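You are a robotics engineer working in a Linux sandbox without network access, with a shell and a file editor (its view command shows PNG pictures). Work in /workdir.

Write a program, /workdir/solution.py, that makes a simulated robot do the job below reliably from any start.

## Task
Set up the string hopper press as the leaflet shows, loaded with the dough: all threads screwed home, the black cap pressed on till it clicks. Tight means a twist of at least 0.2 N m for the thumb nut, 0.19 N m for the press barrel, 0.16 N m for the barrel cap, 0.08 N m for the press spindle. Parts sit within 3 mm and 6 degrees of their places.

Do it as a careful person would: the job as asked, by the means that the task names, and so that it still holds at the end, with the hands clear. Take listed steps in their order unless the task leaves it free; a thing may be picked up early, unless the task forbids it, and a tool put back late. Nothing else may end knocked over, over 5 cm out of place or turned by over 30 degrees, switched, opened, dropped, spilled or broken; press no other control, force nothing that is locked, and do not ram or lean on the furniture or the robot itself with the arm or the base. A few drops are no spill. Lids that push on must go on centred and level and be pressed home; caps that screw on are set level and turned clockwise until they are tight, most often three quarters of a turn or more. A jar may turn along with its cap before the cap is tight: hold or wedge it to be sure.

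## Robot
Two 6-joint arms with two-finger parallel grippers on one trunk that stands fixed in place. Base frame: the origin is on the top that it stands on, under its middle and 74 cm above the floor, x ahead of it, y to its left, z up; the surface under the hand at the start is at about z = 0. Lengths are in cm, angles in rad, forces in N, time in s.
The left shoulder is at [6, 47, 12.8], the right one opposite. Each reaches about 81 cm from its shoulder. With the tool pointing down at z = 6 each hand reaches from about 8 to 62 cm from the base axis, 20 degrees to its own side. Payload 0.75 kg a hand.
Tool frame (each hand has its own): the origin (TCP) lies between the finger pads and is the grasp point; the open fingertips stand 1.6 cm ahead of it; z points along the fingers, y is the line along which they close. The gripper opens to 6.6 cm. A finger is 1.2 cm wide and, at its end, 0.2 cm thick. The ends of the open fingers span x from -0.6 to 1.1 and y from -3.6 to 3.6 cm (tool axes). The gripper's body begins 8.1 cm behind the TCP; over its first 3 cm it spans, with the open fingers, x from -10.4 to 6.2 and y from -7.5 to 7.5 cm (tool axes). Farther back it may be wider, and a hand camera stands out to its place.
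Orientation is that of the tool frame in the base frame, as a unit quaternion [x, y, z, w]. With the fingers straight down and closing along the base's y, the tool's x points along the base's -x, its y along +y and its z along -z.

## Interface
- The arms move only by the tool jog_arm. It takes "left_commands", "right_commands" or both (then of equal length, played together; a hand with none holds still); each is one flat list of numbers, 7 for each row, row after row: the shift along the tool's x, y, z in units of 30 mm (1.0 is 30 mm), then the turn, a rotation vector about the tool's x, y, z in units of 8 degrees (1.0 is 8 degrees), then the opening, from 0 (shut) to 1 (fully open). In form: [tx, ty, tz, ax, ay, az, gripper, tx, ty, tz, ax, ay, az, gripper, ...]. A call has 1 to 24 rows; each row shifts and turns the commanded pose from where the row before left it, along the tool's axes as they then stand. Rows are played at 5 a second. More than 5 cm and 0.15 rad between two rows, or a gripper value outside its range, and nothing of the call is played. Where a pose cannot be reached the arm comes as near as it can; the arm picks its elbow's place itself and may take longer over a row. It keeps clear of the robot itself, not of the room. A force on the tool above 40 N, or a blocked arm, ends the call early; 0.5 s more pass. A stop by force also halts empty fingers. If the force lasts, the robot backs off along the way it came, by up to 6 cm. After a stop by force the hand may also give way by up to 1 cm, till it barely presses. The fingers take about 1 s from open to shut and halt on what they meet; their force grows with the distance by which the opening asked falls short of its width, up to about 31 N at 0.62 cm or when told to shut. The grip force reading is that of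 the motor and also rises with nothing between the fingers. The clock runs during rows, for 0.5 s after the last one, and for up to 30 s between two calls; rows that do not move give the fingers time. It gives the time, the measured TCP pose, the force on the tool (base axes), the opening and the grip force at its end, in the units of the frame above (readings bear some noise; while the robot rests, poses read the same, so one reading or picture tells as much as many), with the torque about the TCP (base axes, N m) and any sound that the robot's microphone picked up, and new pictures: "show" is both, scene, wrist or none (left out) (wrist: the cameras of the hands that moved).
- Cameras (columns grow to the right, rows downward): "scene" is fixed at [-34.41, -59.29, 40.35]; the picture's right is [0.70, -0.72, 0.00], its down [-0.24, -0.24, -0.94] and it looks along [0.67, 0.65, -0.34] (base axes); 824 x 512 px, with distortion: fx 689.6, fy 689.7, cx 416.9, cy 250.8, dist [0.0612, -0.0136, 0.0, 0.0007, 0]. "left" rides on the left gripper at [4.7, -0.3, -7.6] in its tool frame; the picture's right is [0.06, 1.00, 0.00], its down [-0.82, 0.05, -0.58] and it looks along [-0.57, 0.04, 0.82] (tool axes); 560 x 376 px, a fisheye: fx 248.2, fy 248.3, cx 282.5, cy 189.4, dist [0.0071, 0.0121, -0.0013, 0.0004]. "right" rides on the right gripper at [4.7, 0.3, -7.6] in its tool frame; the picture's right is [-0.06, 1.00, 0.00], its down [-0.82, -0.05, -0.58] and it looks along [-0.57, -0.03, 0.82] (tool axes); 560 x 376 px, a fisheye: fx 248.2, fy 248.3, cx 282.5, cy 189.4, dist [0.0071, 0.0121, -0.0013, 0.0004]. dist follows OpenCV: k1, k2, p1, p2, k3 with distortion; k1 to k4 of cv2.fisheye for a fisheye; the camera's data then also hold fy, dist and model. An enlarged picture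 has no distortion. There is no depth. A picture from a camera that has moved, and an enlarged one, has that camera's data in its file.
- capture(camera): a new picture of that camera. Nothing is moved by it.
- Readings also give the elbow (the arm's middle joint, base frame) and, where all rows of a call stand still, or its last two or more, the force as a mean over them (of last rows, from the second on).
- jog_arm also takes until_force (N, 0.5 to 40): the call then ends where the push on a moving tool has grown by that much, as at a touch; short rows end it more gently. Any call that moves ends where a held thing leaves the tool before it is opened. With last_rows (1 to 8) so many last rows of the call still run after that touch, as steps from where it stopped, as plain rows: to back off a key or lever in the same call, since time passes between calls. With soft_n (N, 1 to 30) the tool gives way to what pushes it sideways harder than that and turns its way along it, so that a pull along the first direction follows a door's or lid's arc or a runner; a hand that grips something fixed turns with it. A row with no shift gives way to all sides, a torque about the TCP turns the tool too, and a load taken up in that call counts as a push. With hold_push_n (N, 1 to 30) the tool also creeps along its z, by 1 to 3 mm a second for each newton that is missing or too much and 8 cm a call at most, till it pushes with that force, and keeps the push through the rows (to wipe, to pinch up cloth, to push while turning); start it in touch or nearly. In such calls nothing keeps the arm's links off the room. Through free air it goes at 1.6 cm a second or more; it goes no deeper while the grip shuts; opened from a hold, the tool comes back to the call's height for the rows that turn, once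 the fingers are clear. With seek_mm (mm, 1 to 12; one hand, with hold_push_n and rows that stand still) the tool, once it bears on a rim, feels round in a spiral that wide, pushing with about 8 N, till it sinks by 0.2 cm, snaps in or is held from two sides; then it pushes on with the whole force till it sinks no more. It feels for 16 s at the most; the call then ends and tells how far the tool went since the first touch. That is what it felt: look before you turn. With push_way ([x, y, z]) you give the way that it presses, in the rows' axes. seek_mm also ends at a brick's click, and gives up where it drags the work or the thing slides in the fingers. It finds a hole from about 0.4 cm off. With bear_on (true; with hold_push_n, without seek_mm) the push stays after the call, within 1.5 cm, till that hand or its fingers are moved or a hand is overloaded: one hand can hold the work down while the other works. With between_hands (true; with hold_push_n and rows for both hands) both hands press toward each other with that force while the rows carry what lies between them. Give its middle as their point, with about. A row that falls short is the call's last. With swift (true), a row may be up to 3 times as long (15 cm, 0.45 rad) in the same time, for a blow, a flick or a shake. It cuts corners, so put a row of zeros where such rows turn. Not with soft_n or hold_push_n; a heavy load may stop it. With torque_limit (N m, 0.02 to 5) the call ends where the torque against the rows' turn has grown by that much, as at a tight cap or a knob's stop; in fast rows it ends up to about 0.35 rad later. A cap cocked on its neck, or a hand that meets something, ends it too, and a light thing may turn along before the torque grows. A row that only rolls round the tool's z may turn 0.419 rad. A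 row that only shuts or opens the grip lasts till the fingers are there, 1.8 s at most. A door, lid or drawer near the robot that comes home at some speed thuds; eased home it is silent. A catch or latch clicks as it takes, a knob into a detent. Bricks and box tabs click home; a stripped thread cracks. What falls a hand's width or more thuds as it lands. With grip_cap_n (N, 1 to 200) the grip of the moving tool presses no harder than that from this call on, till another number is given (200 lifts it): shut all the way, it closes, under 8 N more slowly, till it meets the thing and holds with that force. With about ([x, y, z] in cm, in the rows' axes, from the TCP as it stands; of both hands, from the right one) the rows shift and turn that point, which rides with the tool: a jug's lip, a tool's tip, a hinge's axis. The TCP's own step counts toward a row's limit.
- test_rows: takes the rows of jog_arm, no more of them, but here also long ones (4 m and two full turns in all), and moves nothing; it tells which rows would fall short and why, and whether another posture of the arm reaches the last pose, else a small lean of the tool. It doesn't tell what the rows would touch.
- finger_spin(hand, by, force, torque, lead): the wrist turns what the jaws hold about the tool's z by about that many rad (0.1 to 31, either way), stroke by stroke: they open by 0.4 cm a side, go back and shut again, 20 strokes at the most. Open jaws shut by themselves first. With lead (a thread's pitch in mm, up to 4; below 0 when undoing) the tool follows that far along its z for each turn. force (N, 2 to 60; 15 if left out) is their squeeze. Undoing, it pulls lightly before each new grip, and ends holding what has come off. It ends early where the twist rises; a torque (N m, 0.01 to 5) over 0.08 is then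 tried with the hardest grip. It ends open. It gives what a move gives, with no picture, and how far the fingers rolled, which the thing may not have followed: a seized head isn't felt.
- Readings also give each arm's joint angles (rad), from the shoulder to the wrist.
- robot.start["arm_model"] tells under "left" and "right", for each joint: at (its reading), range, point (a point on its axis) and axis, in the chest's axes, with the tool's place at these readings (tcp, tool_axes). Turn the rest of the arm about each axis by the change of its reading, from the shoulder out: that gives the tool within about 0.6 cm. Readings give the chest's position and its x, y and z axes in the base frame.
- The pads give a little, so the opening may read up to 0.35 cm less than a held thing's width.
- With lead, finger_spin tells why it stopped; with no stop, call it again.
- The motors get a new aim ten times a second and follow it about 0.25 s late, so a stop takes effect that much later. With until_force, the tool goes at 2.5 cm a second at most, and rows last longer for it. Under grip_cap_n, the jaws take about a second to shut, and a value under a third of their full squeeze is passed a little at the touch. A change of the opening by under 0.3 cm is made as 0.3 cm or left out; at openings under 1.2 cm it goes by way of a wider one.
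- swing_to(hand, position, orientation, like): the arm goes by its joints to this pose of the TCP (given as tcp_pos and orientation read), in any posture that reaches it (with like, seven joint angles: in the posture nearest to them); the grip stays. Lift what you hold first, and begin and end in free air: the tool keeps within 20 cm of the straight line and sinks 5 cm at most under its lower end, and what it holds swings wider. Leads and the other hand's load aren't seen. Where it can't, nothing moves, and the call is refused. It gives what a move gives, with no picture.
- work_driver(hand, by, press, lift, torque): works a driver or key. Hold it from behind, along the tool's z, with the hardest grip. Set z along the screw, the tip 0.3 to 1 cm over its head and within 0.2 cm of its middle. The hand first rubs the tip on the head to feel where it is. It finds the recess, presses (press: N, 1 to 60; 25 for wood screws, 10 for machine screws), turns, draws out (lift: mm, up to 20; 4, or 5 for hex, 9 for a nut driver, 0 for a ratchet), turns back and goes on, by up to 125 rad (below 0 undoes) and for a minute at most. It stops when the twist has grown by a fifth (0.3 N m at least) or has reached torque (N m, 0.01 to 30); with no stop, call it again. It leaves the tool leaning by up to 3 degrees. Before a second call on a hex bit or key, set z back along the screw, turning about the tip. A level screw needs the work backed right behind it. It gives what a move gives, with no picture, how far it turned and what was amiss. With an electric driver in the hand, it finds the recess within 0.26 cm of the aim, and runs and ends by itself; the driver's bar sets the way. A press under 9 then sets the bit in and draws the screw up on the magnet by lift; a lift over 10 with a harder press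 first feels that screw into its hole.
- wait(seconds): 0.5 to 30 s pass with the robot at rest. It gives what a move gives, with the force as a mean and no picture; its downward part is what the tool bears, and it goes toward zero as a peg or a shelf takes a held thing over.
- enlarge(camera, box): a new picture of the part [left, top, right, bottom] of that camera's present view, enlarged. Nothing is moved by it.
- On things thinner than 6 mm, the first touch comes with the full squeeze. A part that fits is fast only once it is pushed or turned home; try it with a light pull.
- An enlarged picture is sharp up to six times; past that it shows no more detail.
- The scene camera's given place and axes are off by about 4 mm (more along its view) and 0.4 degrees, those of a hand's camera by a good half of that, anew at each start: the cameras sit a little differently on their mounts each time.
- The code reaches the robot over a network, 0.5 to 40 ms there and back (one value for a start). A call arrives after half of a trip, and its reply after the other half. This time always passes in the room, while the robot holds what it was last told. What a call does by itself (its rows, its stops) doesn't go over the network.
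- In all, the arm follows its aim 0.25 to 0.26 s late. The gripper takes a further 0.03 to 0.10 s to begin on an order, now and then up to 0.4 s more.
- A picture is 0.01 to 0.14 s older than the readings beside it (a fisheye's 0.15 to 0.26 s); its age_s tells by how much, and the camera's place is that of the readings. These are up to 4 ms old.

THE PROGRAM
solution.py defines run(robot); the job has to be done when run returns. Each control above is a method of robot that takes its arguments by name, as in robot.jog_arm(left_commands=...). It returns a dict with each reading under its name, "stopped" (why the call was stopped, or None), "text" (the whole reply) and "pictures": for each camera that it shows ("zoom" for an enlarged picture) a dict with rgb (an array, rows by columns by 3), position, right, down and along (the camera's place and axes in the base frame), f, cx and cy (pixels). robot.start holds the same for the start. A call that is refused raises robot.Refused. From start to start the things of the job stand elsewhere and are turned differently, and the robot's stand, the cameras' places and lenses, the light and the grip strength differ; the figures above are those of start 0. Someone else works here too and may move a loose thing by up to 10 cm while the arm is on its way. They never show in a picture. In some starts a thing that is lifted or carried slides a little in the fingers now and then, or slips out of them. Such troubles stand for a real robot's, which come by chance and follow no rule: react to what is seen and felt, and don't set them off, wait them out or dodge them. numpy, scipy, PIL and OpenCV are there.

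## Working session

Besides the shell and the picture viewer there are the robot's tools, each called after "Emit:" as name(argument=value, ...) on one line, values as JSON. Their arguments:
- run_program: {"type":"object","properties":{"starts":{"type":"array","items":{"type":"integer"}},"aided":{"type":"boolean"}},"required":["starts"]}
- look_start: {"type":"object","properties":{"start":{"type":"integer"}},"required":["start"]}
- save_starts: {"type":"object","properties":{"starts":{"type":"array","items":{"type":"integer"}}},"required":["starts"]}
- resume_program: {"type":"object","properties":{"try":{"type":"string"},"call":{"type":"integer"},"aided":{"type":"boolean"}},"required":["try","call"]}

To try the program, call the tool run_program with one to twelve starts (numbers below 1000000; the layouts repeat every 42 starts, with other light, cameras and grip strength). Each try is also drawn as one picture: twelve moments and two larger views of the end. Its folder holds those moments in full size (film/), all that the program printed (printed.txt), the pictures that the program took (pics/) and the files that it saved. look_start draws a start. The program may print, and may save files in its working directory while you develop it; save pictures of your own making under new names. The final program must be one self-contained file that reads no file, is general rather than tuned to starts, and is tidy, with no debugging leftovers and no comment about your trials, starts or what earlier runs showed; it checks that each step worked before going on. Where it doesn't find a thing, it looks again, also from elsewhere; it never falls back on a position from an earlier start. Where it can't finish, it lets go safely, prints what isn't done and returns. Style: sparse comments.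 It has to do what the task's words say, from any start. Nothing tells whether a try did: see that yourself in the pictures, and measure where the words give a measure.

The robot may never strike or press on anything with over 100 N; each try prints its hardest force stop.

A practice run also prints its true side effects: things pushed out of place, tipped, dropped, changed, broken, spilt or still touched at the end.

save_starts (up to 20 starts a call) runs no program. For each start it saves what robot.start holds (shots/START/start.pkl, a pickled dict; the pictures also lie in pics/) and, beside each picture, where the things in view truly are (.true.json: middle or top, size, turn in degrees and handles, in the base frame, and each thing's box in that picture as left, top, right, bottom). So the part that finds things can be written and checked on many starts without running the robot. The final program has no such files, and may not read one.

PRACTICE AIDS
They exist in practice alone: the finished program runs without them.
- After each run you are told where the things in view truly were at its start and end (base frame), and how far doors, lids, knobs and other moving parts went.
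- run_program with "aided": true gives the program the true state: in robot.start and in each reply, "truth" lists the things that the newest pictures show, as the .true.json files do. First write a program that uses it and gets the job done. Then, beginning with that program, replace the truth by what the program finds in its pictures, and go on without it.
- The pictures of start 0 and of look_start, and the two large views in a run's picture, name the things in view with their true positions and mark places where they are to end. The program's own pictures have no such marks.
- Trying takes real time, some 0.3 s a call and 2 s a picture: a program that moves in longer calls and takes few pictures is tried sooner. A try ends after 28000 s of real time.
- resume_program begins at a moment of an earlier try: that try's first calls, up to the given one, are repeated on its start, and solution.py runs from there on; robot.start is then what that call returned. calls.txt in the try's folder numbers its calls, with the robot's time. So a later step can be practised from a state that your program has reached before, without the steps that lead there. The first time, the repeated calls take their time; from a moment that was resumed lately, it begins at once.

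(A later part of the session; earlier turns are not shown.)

```bash
cd /workdir && cat src/j_job.py
```

```text
# ---------------------------------------------------------------- the job

LEANS = (0, 15, -15, 30, -30, 45, -45, 55, -55)
ALL_LEANS = LEANS + (70, -70, 90, -90, 110, -110, 135, -135)
# a part's home (on the base, or on the spindle), what it goes onto, and the height and radius of that mouth
Step = namedtuple("Step", "name home mate entry radius")
STEPS = [
    *[Step(name, home, None, 0.3, 2.4) for name, home in NESTS.items()],
    Step("saucer", AXIS @ shift(z=PLATE), None, 0.3, 4.0),
    Step("bridge", AXIS @ shift(z=POST_TOP), None, 2.0, 7.5),
    Step("first nut", POSTS[0] @ shift(z=7.48), None, 1.52, 0.8),
    Step("second nut", POSTS[1] @ shift(z=7.48), None, 1.52, 0.8),
    Step("steel disc", AXIS @ shift(z=7.91), "bridge", 0.5, 2.3),
    Step("dough", AXIS @ shift(z=8.19), "steel disc", 0.8, 2.0),
    Step("barrel", AXIS @ shift(z=7.48), "bridge", 0.93, 2.5),
    Step("piston", AXIS @ shift(z=12.99), "barrel", 3.03, 2.3),
    Step("cap", AXIS @ shift(z=14.9), "barrel", 1.12, 2.4),
    Step("spindle", AXIS @ shift(z=15.93), "cap", 2.3, 1.0),
    Step("wheel", shift(z=5.77), "spindle", 1.56, 1.2),
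    Step("black cap", shift(z=7.35), "spindle", 0.95, 1.0),
]
OVERHEAD = {"barrel": 5.5, "wheel": 2.5}
# parts that a knock can shift, until the part that covers them is on
LOOSE_FITS = {**dict.fromkeys([*NESTS, "saucer"]), "steel disc": "dough", "dough": "barrel"}
CLICK_TRAVEL = 0.22


class Job:
    def __init__(self, robot):
        self.arms = []
        self.arms += [Arm(robot, hand, self.arms) for hand in ("left", "right")]
        self.room = Room(self.arms)
        self.eyes = Eyes(self.room)
        self.finder, self.hands = Finder(self.room, self.eyes), Hands(self.room, self.eyes)
        self.room.things = {step.name: Thing(step.name, "nut" if "nut" in step.name else step.name) for step in STEPS}

    def left(self):
        return [step for step in STEPS if not self.room.things[step.name].done]

    def study_base(self, arm):
        """Looks at the base from several sides to learn the arm's faults."""
        room, eyes, views = self.room, self.eyes, []
        room.make_way(arm)
        for k in range(12):
            want = downward(2.4 * k, (0, 25, 40)[k % 3] * DEG, 1.7 * k)
            distance = (18, 12, 14, 22)[k % 4]
            q = vantage(room, arm, carry(room.base, (0, 0, 3)), (4.7 - 0.15 * distance, 0, distance), (0, 15, 30, 45),
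                        lambda M: 6 * norm(M[:, :3, :3] - want, axis=(1, 2)), 2.5)
            if q is None or len(views) == 6:
                continue
            room.travel(arm, q)
            arm.rest()
            view, rough = arm.picture(), max(2.5 / (1 + len(views)) ** 1.5, 0.6)
            fit = match([view], BASE, [room.base], rough, 0.04 * rough)
            fit = refine([view], BASE, fit.pose, belief(fit.pose, 3, 0.15), 2)
            note("study", arm, fit, room.base)
            if fit.score > 0.45:
                views.append(view)
                eyes.sightings.add(view, fit)
                room.set_base(eyes.sightings.solve())
        if len(views) < 4:
            raise Trouble("the base is not seen well enough")
        return views

    def get_bearings(self):
        """Learns the faults of the arms, and where the base, the furniture and the parts are."""
        room = self.room
        for arm in self.arms:
            room.make_way(None)
            if not any(arm.sight_fingers() for _ in self.finder.rolled(arm, arm.q, arm.q[5] + np.array([0, 1, -1, 2]))):
                raise Trouble(f"the {arm.hand} fingers are not seen")
        views = [arm.picture() for arm in self.arms]
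        self.eyes.sightings = Sightings(self.arms)
        views += self.finder.find_base((33, 2), np.arange(40) * np.pi / 20)
        for arm in self.arms:
            views += self.study_base(arm)
        room.anchor = find_boards([view.arm.masked(view, view.q, view.gap) for view in views])
        room.boards = [room.anchor] * 2
        self.finder.survey()
        room.unseen = []

    def free_spots(self, thing, R, spacing):
        """Poses with the axes R on the boards and the table, and how much room each has round it."""
        room, rim = self.room, (OUTLINES[thing.kind] - thing.shape.middle) @ R.T
        points = np.mgrid[8:52:spacing, -42:48:spacing, 0:1].reshape(3, -1).T
        reach = norm(rim[:, :2], axis=1).max()
        edges = Shape(*zip(BOARDS, room.boards)).distance(points + 0.45 * Z, 12.0)
        inset = np.array([reach + 0.8, reach + 0.8, -1])
        inside = Shape(*[(Block(b.low + inset, b.high - inset), M) for b, M in zip(BOARDS, room.boards)]).distance(points) < 0
        points[inside, 2] = 0.9
        others = Shape(*room.fixed(), *room.rests(), *room.loose([thing]))
        space = others.distance(points + 0.5 * Z, 15.0) - reach
        good = (inside | (edges > reach + 0.8)) & (space > 1.5)
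        origins = points[good] - rim[:, 2].min() * Z - R @ thing.shape.middle
        return np.reshape([frame(R, origin) for origin in origins], (-1, 4, 4)), np.minimum(space[good], 5.0)

    def plan_relay(self, thing, grip, goal, leans, lift):
        """A way to stand or lay a thing down where an arm can take it on to its goal, if it has one."""
        hands, usual, resting = self.hands, GRIPS[thing.kind], LOOKS[thing.kind].resting
        takings = {(arm, lean): hands.ease(arm, thing, grip, thing.pose, lean, 3.0) for arm in self.arms for lean in ALL_LEANS}
        if np.isinf(min(takings.values())):
            return None
        found = [self.free_spots(thing, np.eye(3), 2.0)] if 0 in resting else []
        found += [self.free_spots(thing, about_z(a) @ about_y(slant * DEG), 4.0)
                  for slant in resting if 45 < slant < 100 for a in np.arange(12) * np.pi / 6]
        spots, space = (np.concatenate(column) for column in zip(*found))
        floor = floor_height(self.room, spots[:, :3] @ np.r_[thing.shape.middle, 1])[0]

        def at_spots(arm, grip, lean, cost):
            if np.isinf(cost):
                return np.full(len(spots), 40.0)
            poses, balls = spots[:, None] @ grasps(grip, [lean])[0][::3], hand_balls(approach_gap(grip))
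            lowest = poses[..., 2, 3] + (poses[..., 2, :3] @ balls[:, :3].T - balls[:, 3]).min(-1)
            return cost + np.where(lowest > floor[:, None] + 0.1, hands.costs(arm, poses, 3.0)[1], 40.0).min(1, initial=40.0)

        cost = 2 * np.min([at_spots(arm, grip, lean, taking) for (arm, lean), taking in takings.items()], 0)
        cost += np.min([at_spots(arm, usual, lean, hands.ease(arm, thing, usual, goal, lean, lift))
                        for arm in self.arms for lean in leans] or [0], 0)
        cost += 2 * (spots[:, 2, 2] < 0.9) - space + norm(spots[:, :3, 3] - thing.middle(), axis=1) / 20
        first = None
        for _ in range(25):
            spot = spots[cost.argmin()]
            cost += 2 * (norm(spots[:, :3, 3] - spot[:3, 3], axis=1) < 7) * (spots[:, :3, 2] @ spot[:3, 2] > 0.8)
            plan = hands.plan(thing, grip, thing.pose, spot, ALL_LEANS, 3.0)
            if plan and (not leans or hands.plan(thing, usual, spot, goal, leans, lift)):
                return plan
            first = first or plan
        return first

    def relay(self, thing, goal=None, leans=(), lift=0.0):
        """Moves a thing to a better place; tells whether any grip can take it."""
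        for grip in makeshifts(thing.kind):
            plan = self.plan_relay(thing, grip, goal, leans, lift)
            if plan:
                _, arm, grasp, spot = plan
                note("relay", arm, spot[:3, 3], spot[:3, 2], thing.name, grip[1:])
                self.hands.take(arm, thing, grip, grasp)
                self.hands.set_down(arm, spot)
                return True
        return False

    def make_room(self, thing):
        """Moves the nearest neighbour of a thing that is hemmed in; with none to move, the fingers may brush past."""
        gap = lambda other: other.solid().distance(carry(thing.pose, OUTLINES[thing.kind]), 9.0).min()
        others = [other for other in self.room.things.values() if other is not thing and other.pose is not None and other.seat is None]
        for other in sorted(others, key=gap):
            if gap(other) < 4 and not other.shifted:
                other.shifted = True
                self.finder.locate(other)
                if self.relay(other):
                    return
        thing.leeway = min(thing.leeway + 0.2, 0.6)

    def put_aside(self, arm):
        """Lays a badly held load down on a free spot."""
        thing, solids = arm.load, self.room.solids()
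        held = (arm.tool() @ thing.in_hand)[:3, :3]
        for drop in (0, 0.5, 1.2):
            for R in (swing(held[:, 2], Z) @ held, held, (FLIP @ thing.in_hand)[:3, :3]):
                found = [self.free_spots(thing, about_z(a) @ R, 4.0) for a in np.arange(8) * np.pi / 4]
                spots, space = (np.concatenate(column) for column in zip(*found))
                spots[:, 2, 3] += drop
                poses = spots @ inverse(thing.in_hand)
                cost = self.hands.costs(arm, poses, 3.0)[1] - space + norm(poses[:, :3, 3] - arm.tool()[:3, 3], axis=1) / 15
                for k in np.argsort(cost)[:40]:
                    if np.isfinite(cost[k]) and self.hands.room_for(arm, poses[k], thing.grip, solids) > 0.05:
                        return self.hands.set_down(arm, spots[k], False)
        raise Trouble(f"there is no place to put the {thing.name} down")

    def home(self, step):
        return self.room.things["spindle"].seat @ step.home if step.mate == "spindle" else step.home

    def fetch(self, thing, step):
        """Gets a part into the hand that can put it in its place."""
        lift = OVERHEAD.get(step.name, step.entry) + 2.0
        leans = LEANS[:1] if thing.kind == "nut" else LEANS[:5] if step.mate == "spindle" else LEANS
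        for _ in range(6):
            self.finder.locate(thing)
            goal, poses = self.room.base @ self.home(step), [thing.pose]
            if thing.kind == "dough":
                poses.append(turned(thing.pose, np.pi * thing.pose[:3, 0], thing.shape.middle))
                poses.sort(key=tilt)
            for some in ([0], leans):
                for thing.pose in poses:
                    plan = self.hands.plan(thing, GRIPS[thing.kind], thing.pose, goal, some, lift)
                    if plan:
                        self.hands.take(plan[1], thing, GRIPS[thing.kind], plan[2])
                        return plan[1]
            thing.pose = poses[0]
            if not self.relay(thing, goal, leans, lift):
                self.make_room(thing)
        raise Trouble(f"the {thing.name} could not be brought to the press")

    def line_up(self, arm, step):
        """Holds the load just over the mouth of its seat; returns its home on the base and in the room."""
        room, eyes, hands, thing = self.room, self.eyes, self.hands, arm.load
        room.make_way(arm)
        top, seat = OVERHEAD.get(step.name, step.entry), self.home(step)
        seat = seat @ hands.placing(arm, room.base @ seat, top + 2.0, thing.kind in THREADS and in_line(thing))
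        mouth = seat @ shift(z=step.entry)
        points = carry(room.base @ mouth, np.c_[circle(step.radius), np.zeros(24)])
        room.travel(arm, eyes.outlook(arm, room.base @ seat @ shift(z=top + 2.0) @ inverse(thing.in_hand), points))
        arm.rest()
        eyes.station(arm)
        goal = eyes.mate(arm, room.things.get(step.mate), mouth[:3, 3], max(step.radius + 1.5, 4.0)) @ seat
        eyes.held_thing(arm)
        room.travel(arm, arm.solve(moved(goal, (top + 1.5) * Z) @ inverse(thing.in_hand))[0], 1.5)
        hands.lower(arm, goal, [top + 0.25], 0.05 if top == step.entry else 0.1)
        return seat, goal

    def insert(self, arm, step):
        """Puts the load in its place; where it is held in line with its thread, screws it on at once."""
        hands, thing, thread = self.hands, arm.load, THREADS.get(arm.load.kind)
        seat, goal = self.line_up(arm, step)
        self.eyes.check_hold(arm)
        if step.name in OVERHEAD:
            hands.lower(arm, goal, np.arange(OVERHEAD[step.name] - 1.5, step.entry + 1, -1.5), 0.1)
            hands.lower(arm, goal, [step.entry + 0.25])
        short = thread.length if thread else CLICK_TRAVEL * (thing.kind == "black cap")
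        arm.clicked, thing.turns = False, 0.0
        try:
            hands.sink(arm, moved(goal, short * Z), step.entry - short)
            if thing.kind == "black cap":
                hands.press(arm)
        except Trouble:
            if not (thing.kind == "black cap" and arm.clicked):
                raise
        if thread:
            self.eyes.check_hold(arm)
        if thread and in_line(thing):
            return hands.screw(arm, thing, goal)
        hands.release(arm)
        thing.seat = seat @ shift(z=short * bool(thread))
        hands.back_off(arm)

    def shuffle(self, thing, step):
        """Shifts a part back to its place under the bridge, lifting it only just clear."""
        room, hands = self.room, self.hands
        self.finder.locate(thing)
        plan = hands.plan(thing, GRIPS[thing.kind], thing.pose, room.base @ step.home, LEANS, 1.0)
        if not plan:
            thing.seat, thing.leeway = step.home, min(thing.leeway + 0.2, 0.6)
            return
        _, arm, grasp, goal = plan
        try:
            hands.take(arm, thing, GRIPS[thing.kind], grasp, 0.8)
            self.eyes.station(arm)
            goal = room.base @ step.home
            goal = goal @ unspun(goal, arm.tool() @ thing.in_hand)
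            hands.lower(arm, goal, [step.entry + 0.25])
            hands.sink(arm, goal, step.entry)
        finally:
            if arm.load:
                hands.release(arm)
        thing.seat = step.home
        hands.back_off(arm)

    def turn_home(self, step):
        """Puts an open hand straight over a part that sits on its thread, and screws it down."""
        room, thing, options = self.room, self.room.things[step.name], []
        poses = righted(thing.pose) @ grasps(thing.grip, [0])[0][:24]
        for arm in self.arms:
            q, cost = self.hands.costs(arm, poses, 3.5)
            cost += 9 * (room.clearance(arm, q, HAND_BALLS, Shape(*room.fixed()), links=False) < 1.5)
            options += [(c + abs(joints[5] - np.pi + STROKE), arm, pose) for joints, c, pose in zip(q, cost, poses)]
        cost, arm, pose = min(options, key=lambda option: option[0])
        if not np.isfinite(cost):
            raise Trouble(f"no arm can turn the {thing.name}")
        room.make_way(arm)
        arm.grip(approach_gap(thing.grip), 200)
        room.travel(arm, arm.solve(pose @ shift(z=-2.5))[0])
        arm.rest()
        self.eyes.station(arm)
        self.hands.screw(arm, thing, room.base @ step.home)

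    def misfit(self, step, home, seat):
        """How far a part is from sitting right, as a share of what is allowed."""
        thing = self.room.things[step.name]
        off, yaw = carry(inverse(home) @ seat, thing.shape.middle) - thing.shape.middle, turn_vector(unspun(home, seat))[2]
        yaw = wrap(yaw, 2 * np.pi / FOLDS[thing.kind]) if thing.kind in FOLDS and thing.kind != "spindle" else 0
        faults = (norm(off[:2]) / (0.2 if step.entry < 0.5 else 0.3 if step.entry < 0.9 else 0.5), abs(off[2]) / (0.45 if step.entry > 0.9 else 0.3),
                  tilt(seat) / (4.5 * DEG), abs(yaw) / ((12 if thing.kind == "wheel" else 4) * DEG))
        note("verify", self.arms[0], np.array(faults), off)
        return max(faults)

    def verify(self, step):
        """Checks by eye that a part sits at its home, or on its thread above it; else it counts as loose again."""
        room, thing, home = self.room, self.room.things[step.name], self.home(step)
        if thing.kind in THREADS and not thing.tight:
            home = home @ shift(z=np.clip(thing.seat[2, 3] - home[2, 3], 0, THREADS[thing.kind].length))
        thing.seat = home @ unspun(home, thing.seat)
        room.set_base(room.base)
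        seen = lambda fit: fit.score > 0.27
        right = lambda fit: seen(fit) and self.misfit(step, home, fit.pose) < min(1 + 0.03 * thing.rejections ** 2, 1.35)
        fits = [self.eyes.seat_of(arm, thing) for arm in self.arms if norm(arm.tool()[:3, 3] - thing.middle()) < 10]
        if not any(map(right, fits)):
            arm, q = self.finder.over(thing.middle(), thing.shape.radius + 4)
            rolls = wrap(q[5] + np.array([0, 2.1, -2.1])) * 0.93 if arm else []
            fits += [self.eyes.seat_of(arm, thing) for _ in self.finder.rolled(arm, q, sorted(rolls))]
        fit = max(fits, key=lambda fit: fit.score + 0.05 * right(fit), default=Fit(home))
        if right(fit) or thing.tight and not seen(fit):
            thing.seat = home @ unspun(home, fit.pose)
            return room.set_base(room.base)
        thing.pose, thing.tight = room.base @ (fit.pose if seen(fit) else home), False
        thing.turns, thing.rejections = thing.turns - 1, thing.rejections + 1
        thing.seat = inverse(room.base) @ thing.pose if thing.turns > 0 else None
        raise Trouble(f"the {thing.name} does not sit right")

    def doubt_loose_fits(self):
        things = self.room.things
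        for name, cover in LOOSE_FITS.items():
            if things[name].done and (cover is None or things[cover].seat is None):
                things[name].done, things[name].rejections = False, 3

    def recover(self, worn):
        """Gets the hands out of tight places, sorts out what they hold, and finds the base if it has gone."""
        for arm in self.arms:
            if arm.load and not self.hands.holds(arm, arm.load.grip):
                arm.load.lose(carry(arm.tool() @ arm.load.in_hand, arm.load.shape.middle))
                arm.load.fallen, arm.load = True, None
            if not arm.load and arm.gap < 3.5 and arm.opening == 0:
                arm.grip(3.6, 200, 2)
            self.room.withdraw(arm)
            worn |= bool(arm.load) and arm.load.grip != GRIPS[arm.load.kind]
            if arm.load and not worn:
                try:
                    arm.rest()
                    self.eyes.held_thing(arm)
                except Trouble:
                    worn = True
            if arm.load and worn:
                self.put_aside(arm)
        if self.eyes.base_lost:
            self.finder.find_base(self.room.base[:2, 3], planar(self.room.base)[0, 2] + np.arange(-5, 6) * 0.15)

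    def after_fall(self, step):
        """Finds a part that fell near the base, gets it off unless it dropped into its place, and doubts the parts there."""
        room, thing = self.room, self.room.things[step.name]
        home = self.home(step) @ shift(z=THREADS[thing.kind].length if thing.kind in THREADS else 0)
        near = lambda pose, reach: norm((thing.last - pose[:3, 3])[:2]) < reach
        if thing.pose is None and near(room.base @ home, 6) and not thing.misses:
            thing.pose = room.base @ home
            self.finder.study(thing, True)
        if near(room.base, 20):
            self.doubt_loose_fits()
            if thing.pose is None or thing.misses:
                self.finder.locate(thing)
            seat = inverse(room.base) @ thing.pose
            if self.misfit(step, home, seat) < 2.5:
                thing.seat = seat if thing.kind == "piston" else None
            elif floor_height(room, thing.middle())[1][0] == 2 and not self.relay(thing):
                thing.leeway = min(thing.leeway + 0.3, 0.6)
                raise Trouble(f"the {thing.name} lies out of reach on the base")
        thing.fallen = False

    def advance(self):
        """Does the first step that is not done."""
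        things = self.room.things
        fallen = [step for step in STEPS if things[step.name].fallen]
        for arm in self.arms:
            if arm.load and (fallen or arm.load.name != self.left()[0].name):
                self.put_aside(arm)
        for step in fallen:
            self.after_fall(step)
        step = self.left()[0]
        thing = things[step.name]
        if thing.misses > 1 and thing.turns <= 0:
            thing.lose()
        if thing.seat is None and step.name == "saucer" and things["bridge"].done:
            self.shuffle(thing, step)
        elif thing.seat is None:
            holder = next((arm for arm in self.arms if arm.load), None)
            self.insert(holder or self.fetch(thing, step), step)
        if thing.kind in THREADS and not thing.tight:
            self.verify(step)
            self.turn_home(step)
        self.verify(step)
        thing.done = True

    def persist(self, action, tries):
        """Tries an action again after each trouble; a load that has failed twice is taken anew."""
        failures = 0
        for attempt in range(tries):
            try:
                if attempt:
                    self.recover(failures > 1)
                    failures *= any(arm.load for arm in self.arms)
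                return action()
            except Exception as trouble:
                note("TROUBLE", self.arms[0], str(trouble))
                failures += any(arm.load is not None for arm in self.arms)
                if attempt == tries - 1:
                    raise

    def finish(self):
        """Puts down whatever is still held and takes the hands away."""
        for action in (lambda: self.recover(True), lambda: self.room.make_way(None)):
            try:
                action()
            except Exception as trouble:
                print("While clearing away:", trouble)


def run(robot):
    job = Job(robot)
    try:
        job.persist(job.get_bearings, 3)
        job.persist(lambda: bring_base(job.room, job.eyes), 4)
        for _ in range(3 * len(STEPS)):
            if job.left():
                job.persist(job.advance, 14)
    except Exception as trouble:
        print(f"Stopped: {trouble}.")
    job.finish()
    print("Not in place: " + ", ".join(step.name for step in job.left()) if job.left() else "The press is set up.")
```

```bash
cd /workdir && sed -n 84,140p src/g_spot.py; cat src/h_hands.py
```

```text
    view.strange = cv2.morphologyEx(cv2.morphologyEx(mask, cv2.MORPH_CLOSE, brush), cv2.MORPH_OPEN, brush)
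    count, labels = cv2.connectedComponents(cv2.morphologyEx(view.strange, cv2.MORPH_CLOSE, brush))
    for k in range(1, count):
        own = labels == k
        pixels = np.argwhere(own)[:, ::-1]
        place = view.ground(pixels.mean(0), 2.0)
        area = len(pixels) * (norm(place - view.pose[:3, 3]) / view.f[0]) ** 2
        if area > 1.2 and (strange[own] > 0.27).mean() * area > 0.6:
            areas = {name: share.mean() * area for name, share in hues(view, pixels).items()}
            found.append(Patch(view, pixels, place, areas, view.inner[own].all()))
    return found


# each kind's least area in its own hue (square cm), its tilts at rest on level ground, its other likely tilts,
# those that it has only after a fall, and the step between the attitudes that are tried
Look = namedtuple("Look", "least resting leaning fallen step")
LOOKS = {
    **{name: Look(0.5, [0, 90, 180], [14, 28], [45, 65, 90, 135, 160, 180], 18) for name in NESTS},
    "steel disc": Look(2, [0, 90, 180], [12, 24, 36], [50, 70, 90, 135, 160], 15),
    "saucer": Look(8, [0], [8, 16], [26, 38, 52, 66, 80], 12),
    "bridge": Look(8, [0], [0], [12, 26, 40], 6),
    "nut": Look(0.3, [0, 90, 180], [15, 32, 50, 70, 110, 160], [], 18),
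    "dough": Look(2, [0, 90], [15, 45, 60, 75], [30], 15),
    "barrel": Look(8, [0, 93.6, 180], [12, 72, 84, 104], [26, 42, 58, 120], 12),
    "piston": Look(0.3, [0, 90, 129], [14, 28, 42], [65, 110, 155, 180], 15),
    "cap": Look(0.8, [0, 90, 134, 180], [12, 24], [42, 65, 110, 157], 15),
    "spindle": Look(0.8, [80.5], [60, 70, 92, 104], [0, 15, 30, 45, 120], 9),
    "wheel": Look(4, [0, 180], [14], [30, 50, 70, 150, 166], 15),
    "black cap": Look(0.5, [0, 90, 180], [18, 35, 55, 72, 110], [], 20),
}
BORE = Lathe([(0, 0), (2.4, 0), (2.4, 8.5), (0, 8.5)])
OUTLINES = {kind: surface_balls(shape, 0.5)[:, :3] for kind, shape in SHAPES.items()}


def attitudes(kind, tilts):
    step = LOOKS[kind].step
    turns = np.arange(0, 360 / FOLDS[kind], min(step, 15)) if kind in FOLDS and kind != "spindle" else [0]
    return [turn(heading(a) * t * DEG) @ about_z(b * DEG) for t in tilts for b in turns
            for a in np.linspace(0, 2 * np.pi, max(1, int(360 / step * np.sin(t * DEG))), endpoint=False)]


def stature(kind, R):
    """How high a part's middle is over what it lies on."""
    return -((OUTLINES[kind] - SHAPES[kind].middle) @ R[2]).min()


def oddness(room, kind, pose):
    """How unlikely it is that a part lies like this."""
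    slant = min(tilt(pose), np.pi - tilt(pose)) / DEG if kind == "dough" else tilt(pose) / DEG
    middle = carry(pose, SHAPES[kind].middle)
    ledge = np.ptp(floor_height(room, middle + 1.2 * (carry(pose, OUTLINES[kind]) - middle))[0]) > 0
    leaning = abs(np.subtract(LOOKS[kind].resting, slant)).min() > 3
    toppled = slant > 115 or slant > 60 and kind in ("piston", "cap", "steel disc", *NESTS)
    return leaning * (0.02 if ledge else 0.12) + toppled * (0.05 if room.handled(kind) else 0.15)


def worth(fit):


# ---------------------------------------------------------------- taking, setting down and screwing

# where the pads meet a part's axis (from above, from the side), its width there, and how far the tips go past
Grip = namedtuple("Grip", "kind height leaning_height width past force play endwise", defaults=(31, 1.3, False))
GRIPS = {grip.kind: grip for grip in [
    *[Grip(name, 0.75, 0.7, 4.0, 0.4, 20) for name in NESTS], Grip("steel disc", 0.83, 0.78, 4.0, 0.33, 20),
    Grip("saucer", 1.63, 1.85, 0.12, 0.4), Grip("bridge", 0.24, 0.24, 5.58, 0.6), Grip("nut", 1.2, 1.2, 2.75, 0.85),
    Grip("dough", 3.2, 2.8, 2.9, 1.0, 2.5, 1.8), Grip("barrel", 7.5, 4.6, 4.8, 0.9), Grip("piston", 2.4, 2.2, 1.38, 0.45),
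    Grip("cap", 2.6, 2.6, 2.57, 0.6), Grip("spindle", 5.07, 5.07, 2.76, 0.7), Grip("wheel", 1.2, 1.2, 2.61, 0.4),
    Grip("black cap", 0.8, 0.8, 2.0, 0.45)]}
OTHER_HOLDS = {"spindle": [(3.2, 1.35), (2.0, 1.35)], "barrel": [(2.8, 4.8), (6.2, 4.8)], "piston": [(0.75, 4.0)],
               "cap": [(1.2, 5.7), (0.5, 5.7)], "dough": [(1.6, 2.9)], **{name: [(0.3, 4.0)] for name in [*NESTS, "steel disc"]}}
Thread = namedtuple("Thread", "pitch length tight")
THREADS = {"nut": Thread(0.125, 0.77, 0.2), "barrel": Thread(0.2, 0.62, 0.19), "cap": Thread(0.2, 0.6, 0.16),
           "spindle": Thread(0.4, 2.05, 0.08)}
TIPS, PAD_MIDDLE, STROKE = 1.55, 0.36, 2.85
FLIP = np.diag([-1.0, 1, -1, 1])


def makeshifts(kind):
    """The usual grip, and others by which a part may be got out of a tight place."""
    usual, length = GRIPS[kind], SHAPES[kind].high[2]
    grips = [usual] + [usual._replace(height=height, leaning_height=height, width=width, past=min(usual.past, 0.3 * width))
                       for height, width in OTHER_HOLDS.get(kind, [])]
    if kind in ("nut", "black cap", "dough", "piston", "cap"):
        grips.append(usual._replace(height=length / 2, width=length - 0.3 * (kind == "dough"), endwise=True))
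    return grips + [grip._replace(play=grip.play - 0.75) for grip in grips]


def grasps(grip, leans):
    """Tool frames in a part's own frame, and what speaks against each."""
    kind, frames, drawbacks = grip.kind, [], []
    for lean in [lean for lean in leans if not (grip.endwise and lean)]:
        place = shift(z=grip.leaning_height if abs(lean) > 20 else grip.height) @ spin(grip.endwise * np.pi / 2, X)
        if kind == "saucer":
            place = shift(0, 4.45) @ place @ spin(-15 * DEG, X)
        pad = shift(-0.07 if kind in THREADS and not lean else -PAD_MIDDLE, 0, grip.past - TIPS)
        for back in (0, min(0.5, grip.past - 0.1)):
            for half in (0, np.pi) if kind == "saucer" or grip.endwise else (0,):
                for roll in (0, np.pi) if kind == "bridge" else np.arange(24) * np.pi / 12:
                    frames.append(spin(roll) @ place @ spin(lean * DEG, Y) @ FLIP @ spin(half) @ pad @ shift(z=-back))
                    drawbacks.append(abs(lean) / 15 + 2.5 * (back > 0))
    return np.reshape(frames, (-1, 4, 4)), np.array(drawbacks)


def likenesses(kind):
    """The turns that leave a part looking the same."""
    folds = FOLDS[kind] if kind in FOLDS and kind != "spindle" else 24
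    return np.array([spin(2 * np.pi * k / folds) for k in range(folds)])


def approach_gap(grip, leaving=False):
    return min(grip.width + (0.55 if leaving and grip == GRIPS["piston"] else grip.play), WIDEST)


def in_line(thing):
    """Whether a roll of the wrist turns the load about its own axis."""
    middle = carry(thing.in_hand, (0, 0, thing.grip.height))
    return angle_between(thing.in_hand[:3, 2], -Z) < 3 * DEG and norm(middle[:2] - (0.07, 0)) < 0.3


class Hands:
    def __init__(self, room, eyes):
        self.room, self.eyes = room, eyes

    def costs(self, arm, poses, lift):
        """Joints and strain for tool poses that also have to be reached from `lift` cm above."""
        q, reached = arm.solve(poses)
        above = poses.copy()
        above[..., 2, 3] += lift
        high, also = arm.solve(above)
        good = reached & also & (abs(high - q).max(-1) < 0.8) & (poses[..., 2, 2] < -0.4) & (abs(poses[..., 2, 1]) < 0.75)
        return q, np.where(good, np.maximum(strain(q), strain(high)), np.inf)

    def room_for(self, arm, pose, grip, solids, links=True, leaving=False):
        """How clear the open hand stays on its way in to a pose."""
        q, reached = arm.solve([pose @ shift(z=-back) for back in (3.5, 1.2, 0)])
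        if not reached.all():
            return -1
        space = self.room.clearance(arm, q, hand_balls(approach_gap(grip, leaving)), solids, 1.0, links).min()
        if links and space > -0.6 and not (self.room.allowed(arm, q[:1], 0.7) and self.room.allowed(arm, q[1:], 0.7)):
            return -1
        return space

    def room_to_take(self, arm, thing, grip, pose, grasp, solids):
        own = self.room_for(arm, pose @ grasp, grip, thing.shape.placed(pose), False) + 0.3
        return own if own < 0 else min(own, self.room_for(arm, pose @ grasp, grip, solids) + thing.leeway)

    def plan(self, thing, grip, pose, goal, leans, lift):
        """The best arm and grasp for taking a thing that lies at a pose to its goal."""
        frames, drawbacks = grasps(grip, leans)
        goals, options = goal @ likenesses(thing.kind), []
        for arm in self.room.arms:
            taking = self.costs(arm, pose @ frames, 3.0)[1] + drawbacks
            for k in np.flatnonzero(np.isfinite(taking)):
                setting = self.costs(arm, goals @ frames[k], lift)[1]
                if np.isfinite(setting).any():
                    options.append((taking[k] + setting.min(), arm, frames[k], setting))
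        there, best = self.room.solids([thing]), None
        for cost, arm, grasp, setting in sorted(options, key=lambda option: option[0]):
            if best and cost > best[0]:
                break
            space = self.room_to_take(arm, thing, grip, pose, grasp, there)
            for k in np.argsort(setting)[:12] if space > 0.05 else []:
                if np.isfinite(setting[k]) and self.room_for(arm, goals[k] @ grasp, grip, there, True, True) > -0.1:
                    cost += setting[k] - setting.min() + 4 * max(0.6 - space, 0)
                    if not best or cost < best[0]:
                        best = cost, arm, grasp, goals[k]
                    break
        return best

    def ease(self, arm, thing, grip, pose, lean, lift):
        """The least cost of holding a thing at a pose with one lean of the hand."""
        frames, drawbacks = grasps(grip, [lean])
        costs, solids = self.costs(arm, pose @ frames, lift)[1] + drawbacks / 2, self.room.solids([thing])
        for k in np.argsort(costs):
            if np.isfinite(costs[k]) and self.room_to_take(arm, thing, grip, pose, frames[k], solids) > 0.05:
                return costs[k]
        return np.inf

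    def holds(self, arm, grip):
        return abs(arm.gap - grip.width) < (0.6 if grip.kind == "dough" else 0.45) and arm.gap > 0.04 and not arm.slipped

    def close(self, arm, thing):
        grip, held = thing.grip, inverse(arm.tool()) @ thing.pose
        arm.slipped = False
        arm.grip(0, grip.force, 2)
        if not self.holds(arm, grip):
            thing.misses += 1
            arm.grip(approach_gap(grip, True), rows=2)
            raise Trouble(f"the fingers missed the {thing.name}")
        if thing.kind != "saucer":
            held[1, 3] -= carry(held, (0, 0, grip.height))[1]
        thing.lose()
        arm.load, thing.in_hand, thing.handled = thing, held, True
        thing.leeway, thing.misses, thing.leads = 0, 0, None

    def take(self, arm, thing, grip, grasp, lift=3.0):
        """Measures the thing from just above it, closes the fingers on it and lifts it."""
        self.room.make_way(arm)
        thing.grip = grip
        arm.grip(max(approach_gap(grip), 4.5), 200)
        for _ in range(3):
            before = thing.pose
            self.room.travel(arm, arm.solve(thing.pose @ grasp @ shift(z=-3.5))[0])
            arm.rest()
            self.eyes.loose_thing(arm, thing)
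            grasp = grasp if thing.kind == "bridge" else unspun(thing.pose, before) @ grasp
            if norm(difference(thing.pose @ grasp, before @ grasp)[:3]) < 1.2:
                break
        goal = thing.pose @ grasp
        arm.opening = approach_gap(grip) / WIDEST
        arm.line(goal @ shift(z=-1.6))
        arm.settle(goal @ shift(z=-1.6), (0, 0, 1), 0.2, 0.5, 0.03, 4, goal[:3, 2])
        arm.line(goal @ shift(z=-0.1), 0.5)
        arm.settle(goal, (0, 0, 1), 0.06 if thing.kind in THREADS else 0.12, 0.1, 0.02, 10, goal[:3, 2])
        note("settled", arm, goal)
        arm.rest()
        note("rested", arm, goal)
        self.close(arm, thing)
        note("grip", arm, goal)
        lifted = moved(arm.tool(), lift * Z)
        arm.line(lifted, 1.0)
        arm.settle(lifted, across=1.0, along=0.5, angle=0.1, tries=3)
        arm.rest()
        self.eyes.held_thing(arm)

    def placing(self, arm, goal, lift, wound=False):
        """Of all the turns of the load that look the same at the goal, the one the arm manages best."""
        thing, solids = arm.load, self.room.solids()
        poses = goal @ likenesses(thing.kind) @ inverse(thing.in_hand)
        q, cost = self.costs(arm, poses, lift)
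        cost = cost + (abs(q[:, 5] + 2.5) if wound else norm((q - arm.q) * LEVERS, axis=1) / 100)
        space = np.array([self.room_for(arm, pose, thing.grip, solids, True, True) if np.isfinite(c) else -1
                          for pose, c in zip(poses, cost)])
        if space.max() < -0.25:
            raise Trouble(f"the {thing.name} cannot be set down as it is held")
        return likenesses(thing.kind)[np.argmin(np.where(space < -0.25, np.inf, cost - 4 * np.minimum(space, 0.6)))]

    def lower(self, arm, goal, heights, across=0.05):
        """Brings the load down over its goal, lining it up at each of the heights."""
        back, foot = inverse(arm.load.in_hand), arm.load.in_hand[:3, 3]
        for height in heights:
            arm.line(moved(goal, height * Z) @ back, 0.6)
            arm.settle(moved(goal, height * Z) @ back, foot, across, 0.15, 0.012)

    def height_over(self, arm, goal):
        return (arm.tool() @ arm.load.in_hand)[2, 3] - goal[2, 3]

    def dip(self, arm, mouth, depth):
        """Lowers the load into a mouth by the shoulder alone, so that it does not drift; tells whether it went in."""
        down = np.eye(6)[1] / norm(mouth[:2, 3] - arm.shoulder[:2])
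        hover = arm.tool(arm.solve(mouth @ inverse(arm.load.in_hand))[0] - 0.25 * down)
        arm.settle(hover, arm.load.in_hand[:3, 3], 0.05, 0.12, 0.012, 14)
        note("hover", arm, hover)
        arm.follow([arm.q + down * (self.height_over(arm, mouth) + depth)], 0.25)
        note("dip", arm, moved(mouth, -depth * Z) @ inverse(arm.load.in_hand), depth)
        return self.height_over(arm, mouth) < -depth / 2

    def sink(self, arm, goal, entry):
        """Feels the load into a mouth `entry` cm above its goal and presses it lightly in, stirring it where it sticks."""
        thing, ahead = arm.load, 0.14 * unit(cross(arm.tool()[:3, 1], Z))
        back, rock, deep = inverse(thing.in_hand), 0.5 * (thing.kind == "wheel"), entry > 0.6
        for offset in [0 * Z] + deep * [ahead, -ahead, cross(Z, ahead), cross(ahead, Z)]:
            if self.dip(arm, moved(goal, offset + entry * Z), 0.5 if deep else entry + 0.1):
                goal = moved(goal, offset)
                break
        for press, stir in ((0.05, 0), (0.3, 0), (0.3, 0.2), (0.4, 0.4))[not deep:]:
            if self.height_over(arm, goal) < (0.35 if deep and thing.kind != "nut" else 0.2) or arm.clicked:
                break
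            depth = max(self.height_over(arm, goal) - 0.3, 0) if stir else 0
            path = [moved(goal, stir * heading(a) * (a < 7) + (depth - press) * Z) @ spin(rock * stir * np.sin(2 * a) * (a < 7)) @ back
                    for a in np.arange(10 if stir else 1) * 0.8]
            arm.follow(arm.solve(path)[0], 0.25)
            note("sink", arm, goal @ back, press)
        arm.rest()
        off = difference(arm.tool() @ thing.in_hand, goal)
        if (off[2] > (0.3 if thing.kind == "nut" else 0.5) or norm(off[:2]) > 0.4) and not arm.clicked:
            raise Trouble(f"the {thing.name} does not go in")

    def press(self, arm):
        """Pushes the load straight down, harder each time, until it clicks."""
        start = arm.tool()
        for depth in np.arange(0.3, 1.9, 0.3):
            if not arm.clicked:
                arm.follow(arm.solve([moved(start, -depth * Z)])[0], 0.15)
                note("press", arm, start, depth)
        arm.rest()
        if not arm.clicked:
            raise Trouble(f"the {arm.load.name} does not click")

    def release(self, arm):
        thing = arm.load
        thing.pose, arm.load = arm.tool() @ thing.in_hand, None
        arm.grip(approach_gap(thing.grip, True), rows=2)

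    def back_off(self, arm):
        arm.line(arm.tool() @ shift(z=-3.5), 0.8)
        arm.rest()

    def set_down(self, arm, goal, turn_it=True):
        thing = arm.load
        goal = goal @ self.placing(arm, goal, 3.0) if turn_it else goal
        self.room.travel(arm, arm.solve(moved(goal, 2.5 * Z) @ inverse(thing.in_hand))[0])
        arm.rest()
        if turn_it:
            self.eyes.held_thing(arm)
        self.lower(arm, goal, [0.8], 0.3)
        arm.line(moved(goal, -0.2 * Z) @ inverse(thing.in_hand), 0.25)
        note("down", arm, goal @ inverse(thing.in_hand))
        arm.rest()
        self.release(arm)
        self.back_off(arm)

    def sweep(self, arm):
        """The rolls of the wrist between which the hand stays clear of the robot and the furniture."""
        rolls = np.linspace(-STROKE, STROKE, 39)
        q = np.c_[np.tile(arm.q[:5], (len(rolls), 1)), rolls]
        barred = rolls[self.room.clearance(arm, q, HAND_BALLS, Shape(*self.room.fixed()), links=False) < 0]
        return max(barred[barred < arm.q[5]] + 0.15, default=-STROKE), min(barred[barred > arm.q[5]] - 0.15, default=STROKE)

    def centre_on(self, arm, thing, axis):
        """Rolls the open hand back, sees the part from two sides on the way, and grips it on the roll axis."""
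        grip, views, (first, last) = thing.grip, [], self.sweep(arm)
        pose = frame(axis, carry(thing.pose, (0, 0, grip.height))) @ shift(z=-grip.height)
        for roll in (min(first + np.pi, last), first):
            arm.roll(roll - arm.q[5])
            views.append(self.eyes.close_up(arm, thing.shape, pose))
        # fingers that have slipped round the part have also walked off it
        others, walk = self.eyes.cover([thing]), (thing.last - thing.middle()) * (1, 1, 0)
        guesses = spins(thing.kind, pose) + spins(thing.kind, moved(pose, walk)) * int(0.25 < norm(walk) < 1.8)
        fit = match(views, thing.shape, guesses, 0.2, (0.004, 0.004, 0.1), others)
        note("regrip", arm, fit, pose, views[-1], thing.shape, others)
        if fit.score < 0.2:
            raise Trouble(f"the {thing.name} is not seen between the fingers")
        thing.pose, tool = fit.pose, arm.tool()
        goal = frame(swing(tool[:3, 2], -axis[:, 2]) @ tool[:3, :3], carry(fit.pose, (0, 0, grip.height)))
        goal = goal @ shift(-0.07, 0, grip.past - TIPS)
        if norm(difference(goal, tool)[:3]) > 0.8:
            arm.line(goal, 0.5)
        arm.settle(goal, (0, 0, 1), 0.06, 0.15, 0.015)
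        note("centred", arm, goal)
        arm.rest()
        self.close(arm, thing)

    def stroke(self, arm, sink):
        """Turns the load clockwise as far as the wrist goes, bearing down on it; tells whether it got stiff."""
        thing, top, last = arm.load, arm.tool()[2, 3], self.sweep(arm)[1]
        for part in (0.5, 1.0):
            down = np.clip(arm.tool()[2, 3] - top + part * sink, sink / 2, sink / 2 + 0.15)
            arm.follow(arm.solve([moved(arm.tool(), -down * Z)])[0], 0.3)
            start = arm.q[5]
            stiff = arm.roll(part * (last - start), 0.3, torque_limit=0.1)
            thing.turns += (arm.q[5] - start) / (2 * np.pi)
            note("stroke", arm, stiff)
            if stiff:
                break
        # a hand that has risen has slid up on the part
        thing.in_hand = thing.in_hand @ shift(z=min(top - arm.tool()[2, 3], 0))
        return stiff and arm.q[5] < last - 0.5

    def tighten(self, arm, tight):
        """Turns on in small steps till the twist is well past `tight` or the fingers slip; returns the twist reached."""
        arm.rest(3)
        twists = [0, 0, 0]
        while len(twists) < 29 and arm.q[5] < 3.0 and np.mean(twists[-2:]) < 1.6 * tight + 0.12:
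            if arm.gap < arm.load.grip.width - 0.22 or arm.roll(0.025):
                break
            twists.append(arm.twist)
            note("tighten", arm, len(twists))
        arm.roll(-max(twists[-1], 0) / 10)
        return np.mean(sorted(twists)[-3:])

    def screw(self, arm, thing, goal):
        """Screws a part that sits on its thread down until it is tight."""
        thread, twists = THREADS[thing.kind], []
        for _ in range(int(thread.length / thread.pitch * 1.3) + 10):
            if not arm.load:
                self.centre_on(arm, thing, goal[:3, :3])
            try:
                before, stiff = thing.turns, self.stroke(arm, thread.pitch)
                home = thing.turns - before < 0.1 and self.height_over(arm, goal) < 0.3
                if stiff and (home or thing.turns * thread.pitch > 0.85 * thread.length):
                    twists.append(self.tighten(arm, thread.tight))
                    thing.tight = max(twists) > thread.tight + (0.1 if len(twists) < 4 else 0.04)
                note("height", arm, self.height_over(arm, goal), thing.turns)
                arm.rest()
            finally:
                self.release(arm)
                thing.seat = inverse(self.room.base) @ thing.pose
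            arm.sync()
            if thing.tight:
                return self.back_off(arm)
        raise Trouble(f"the {thing.name} does not get tight")
```

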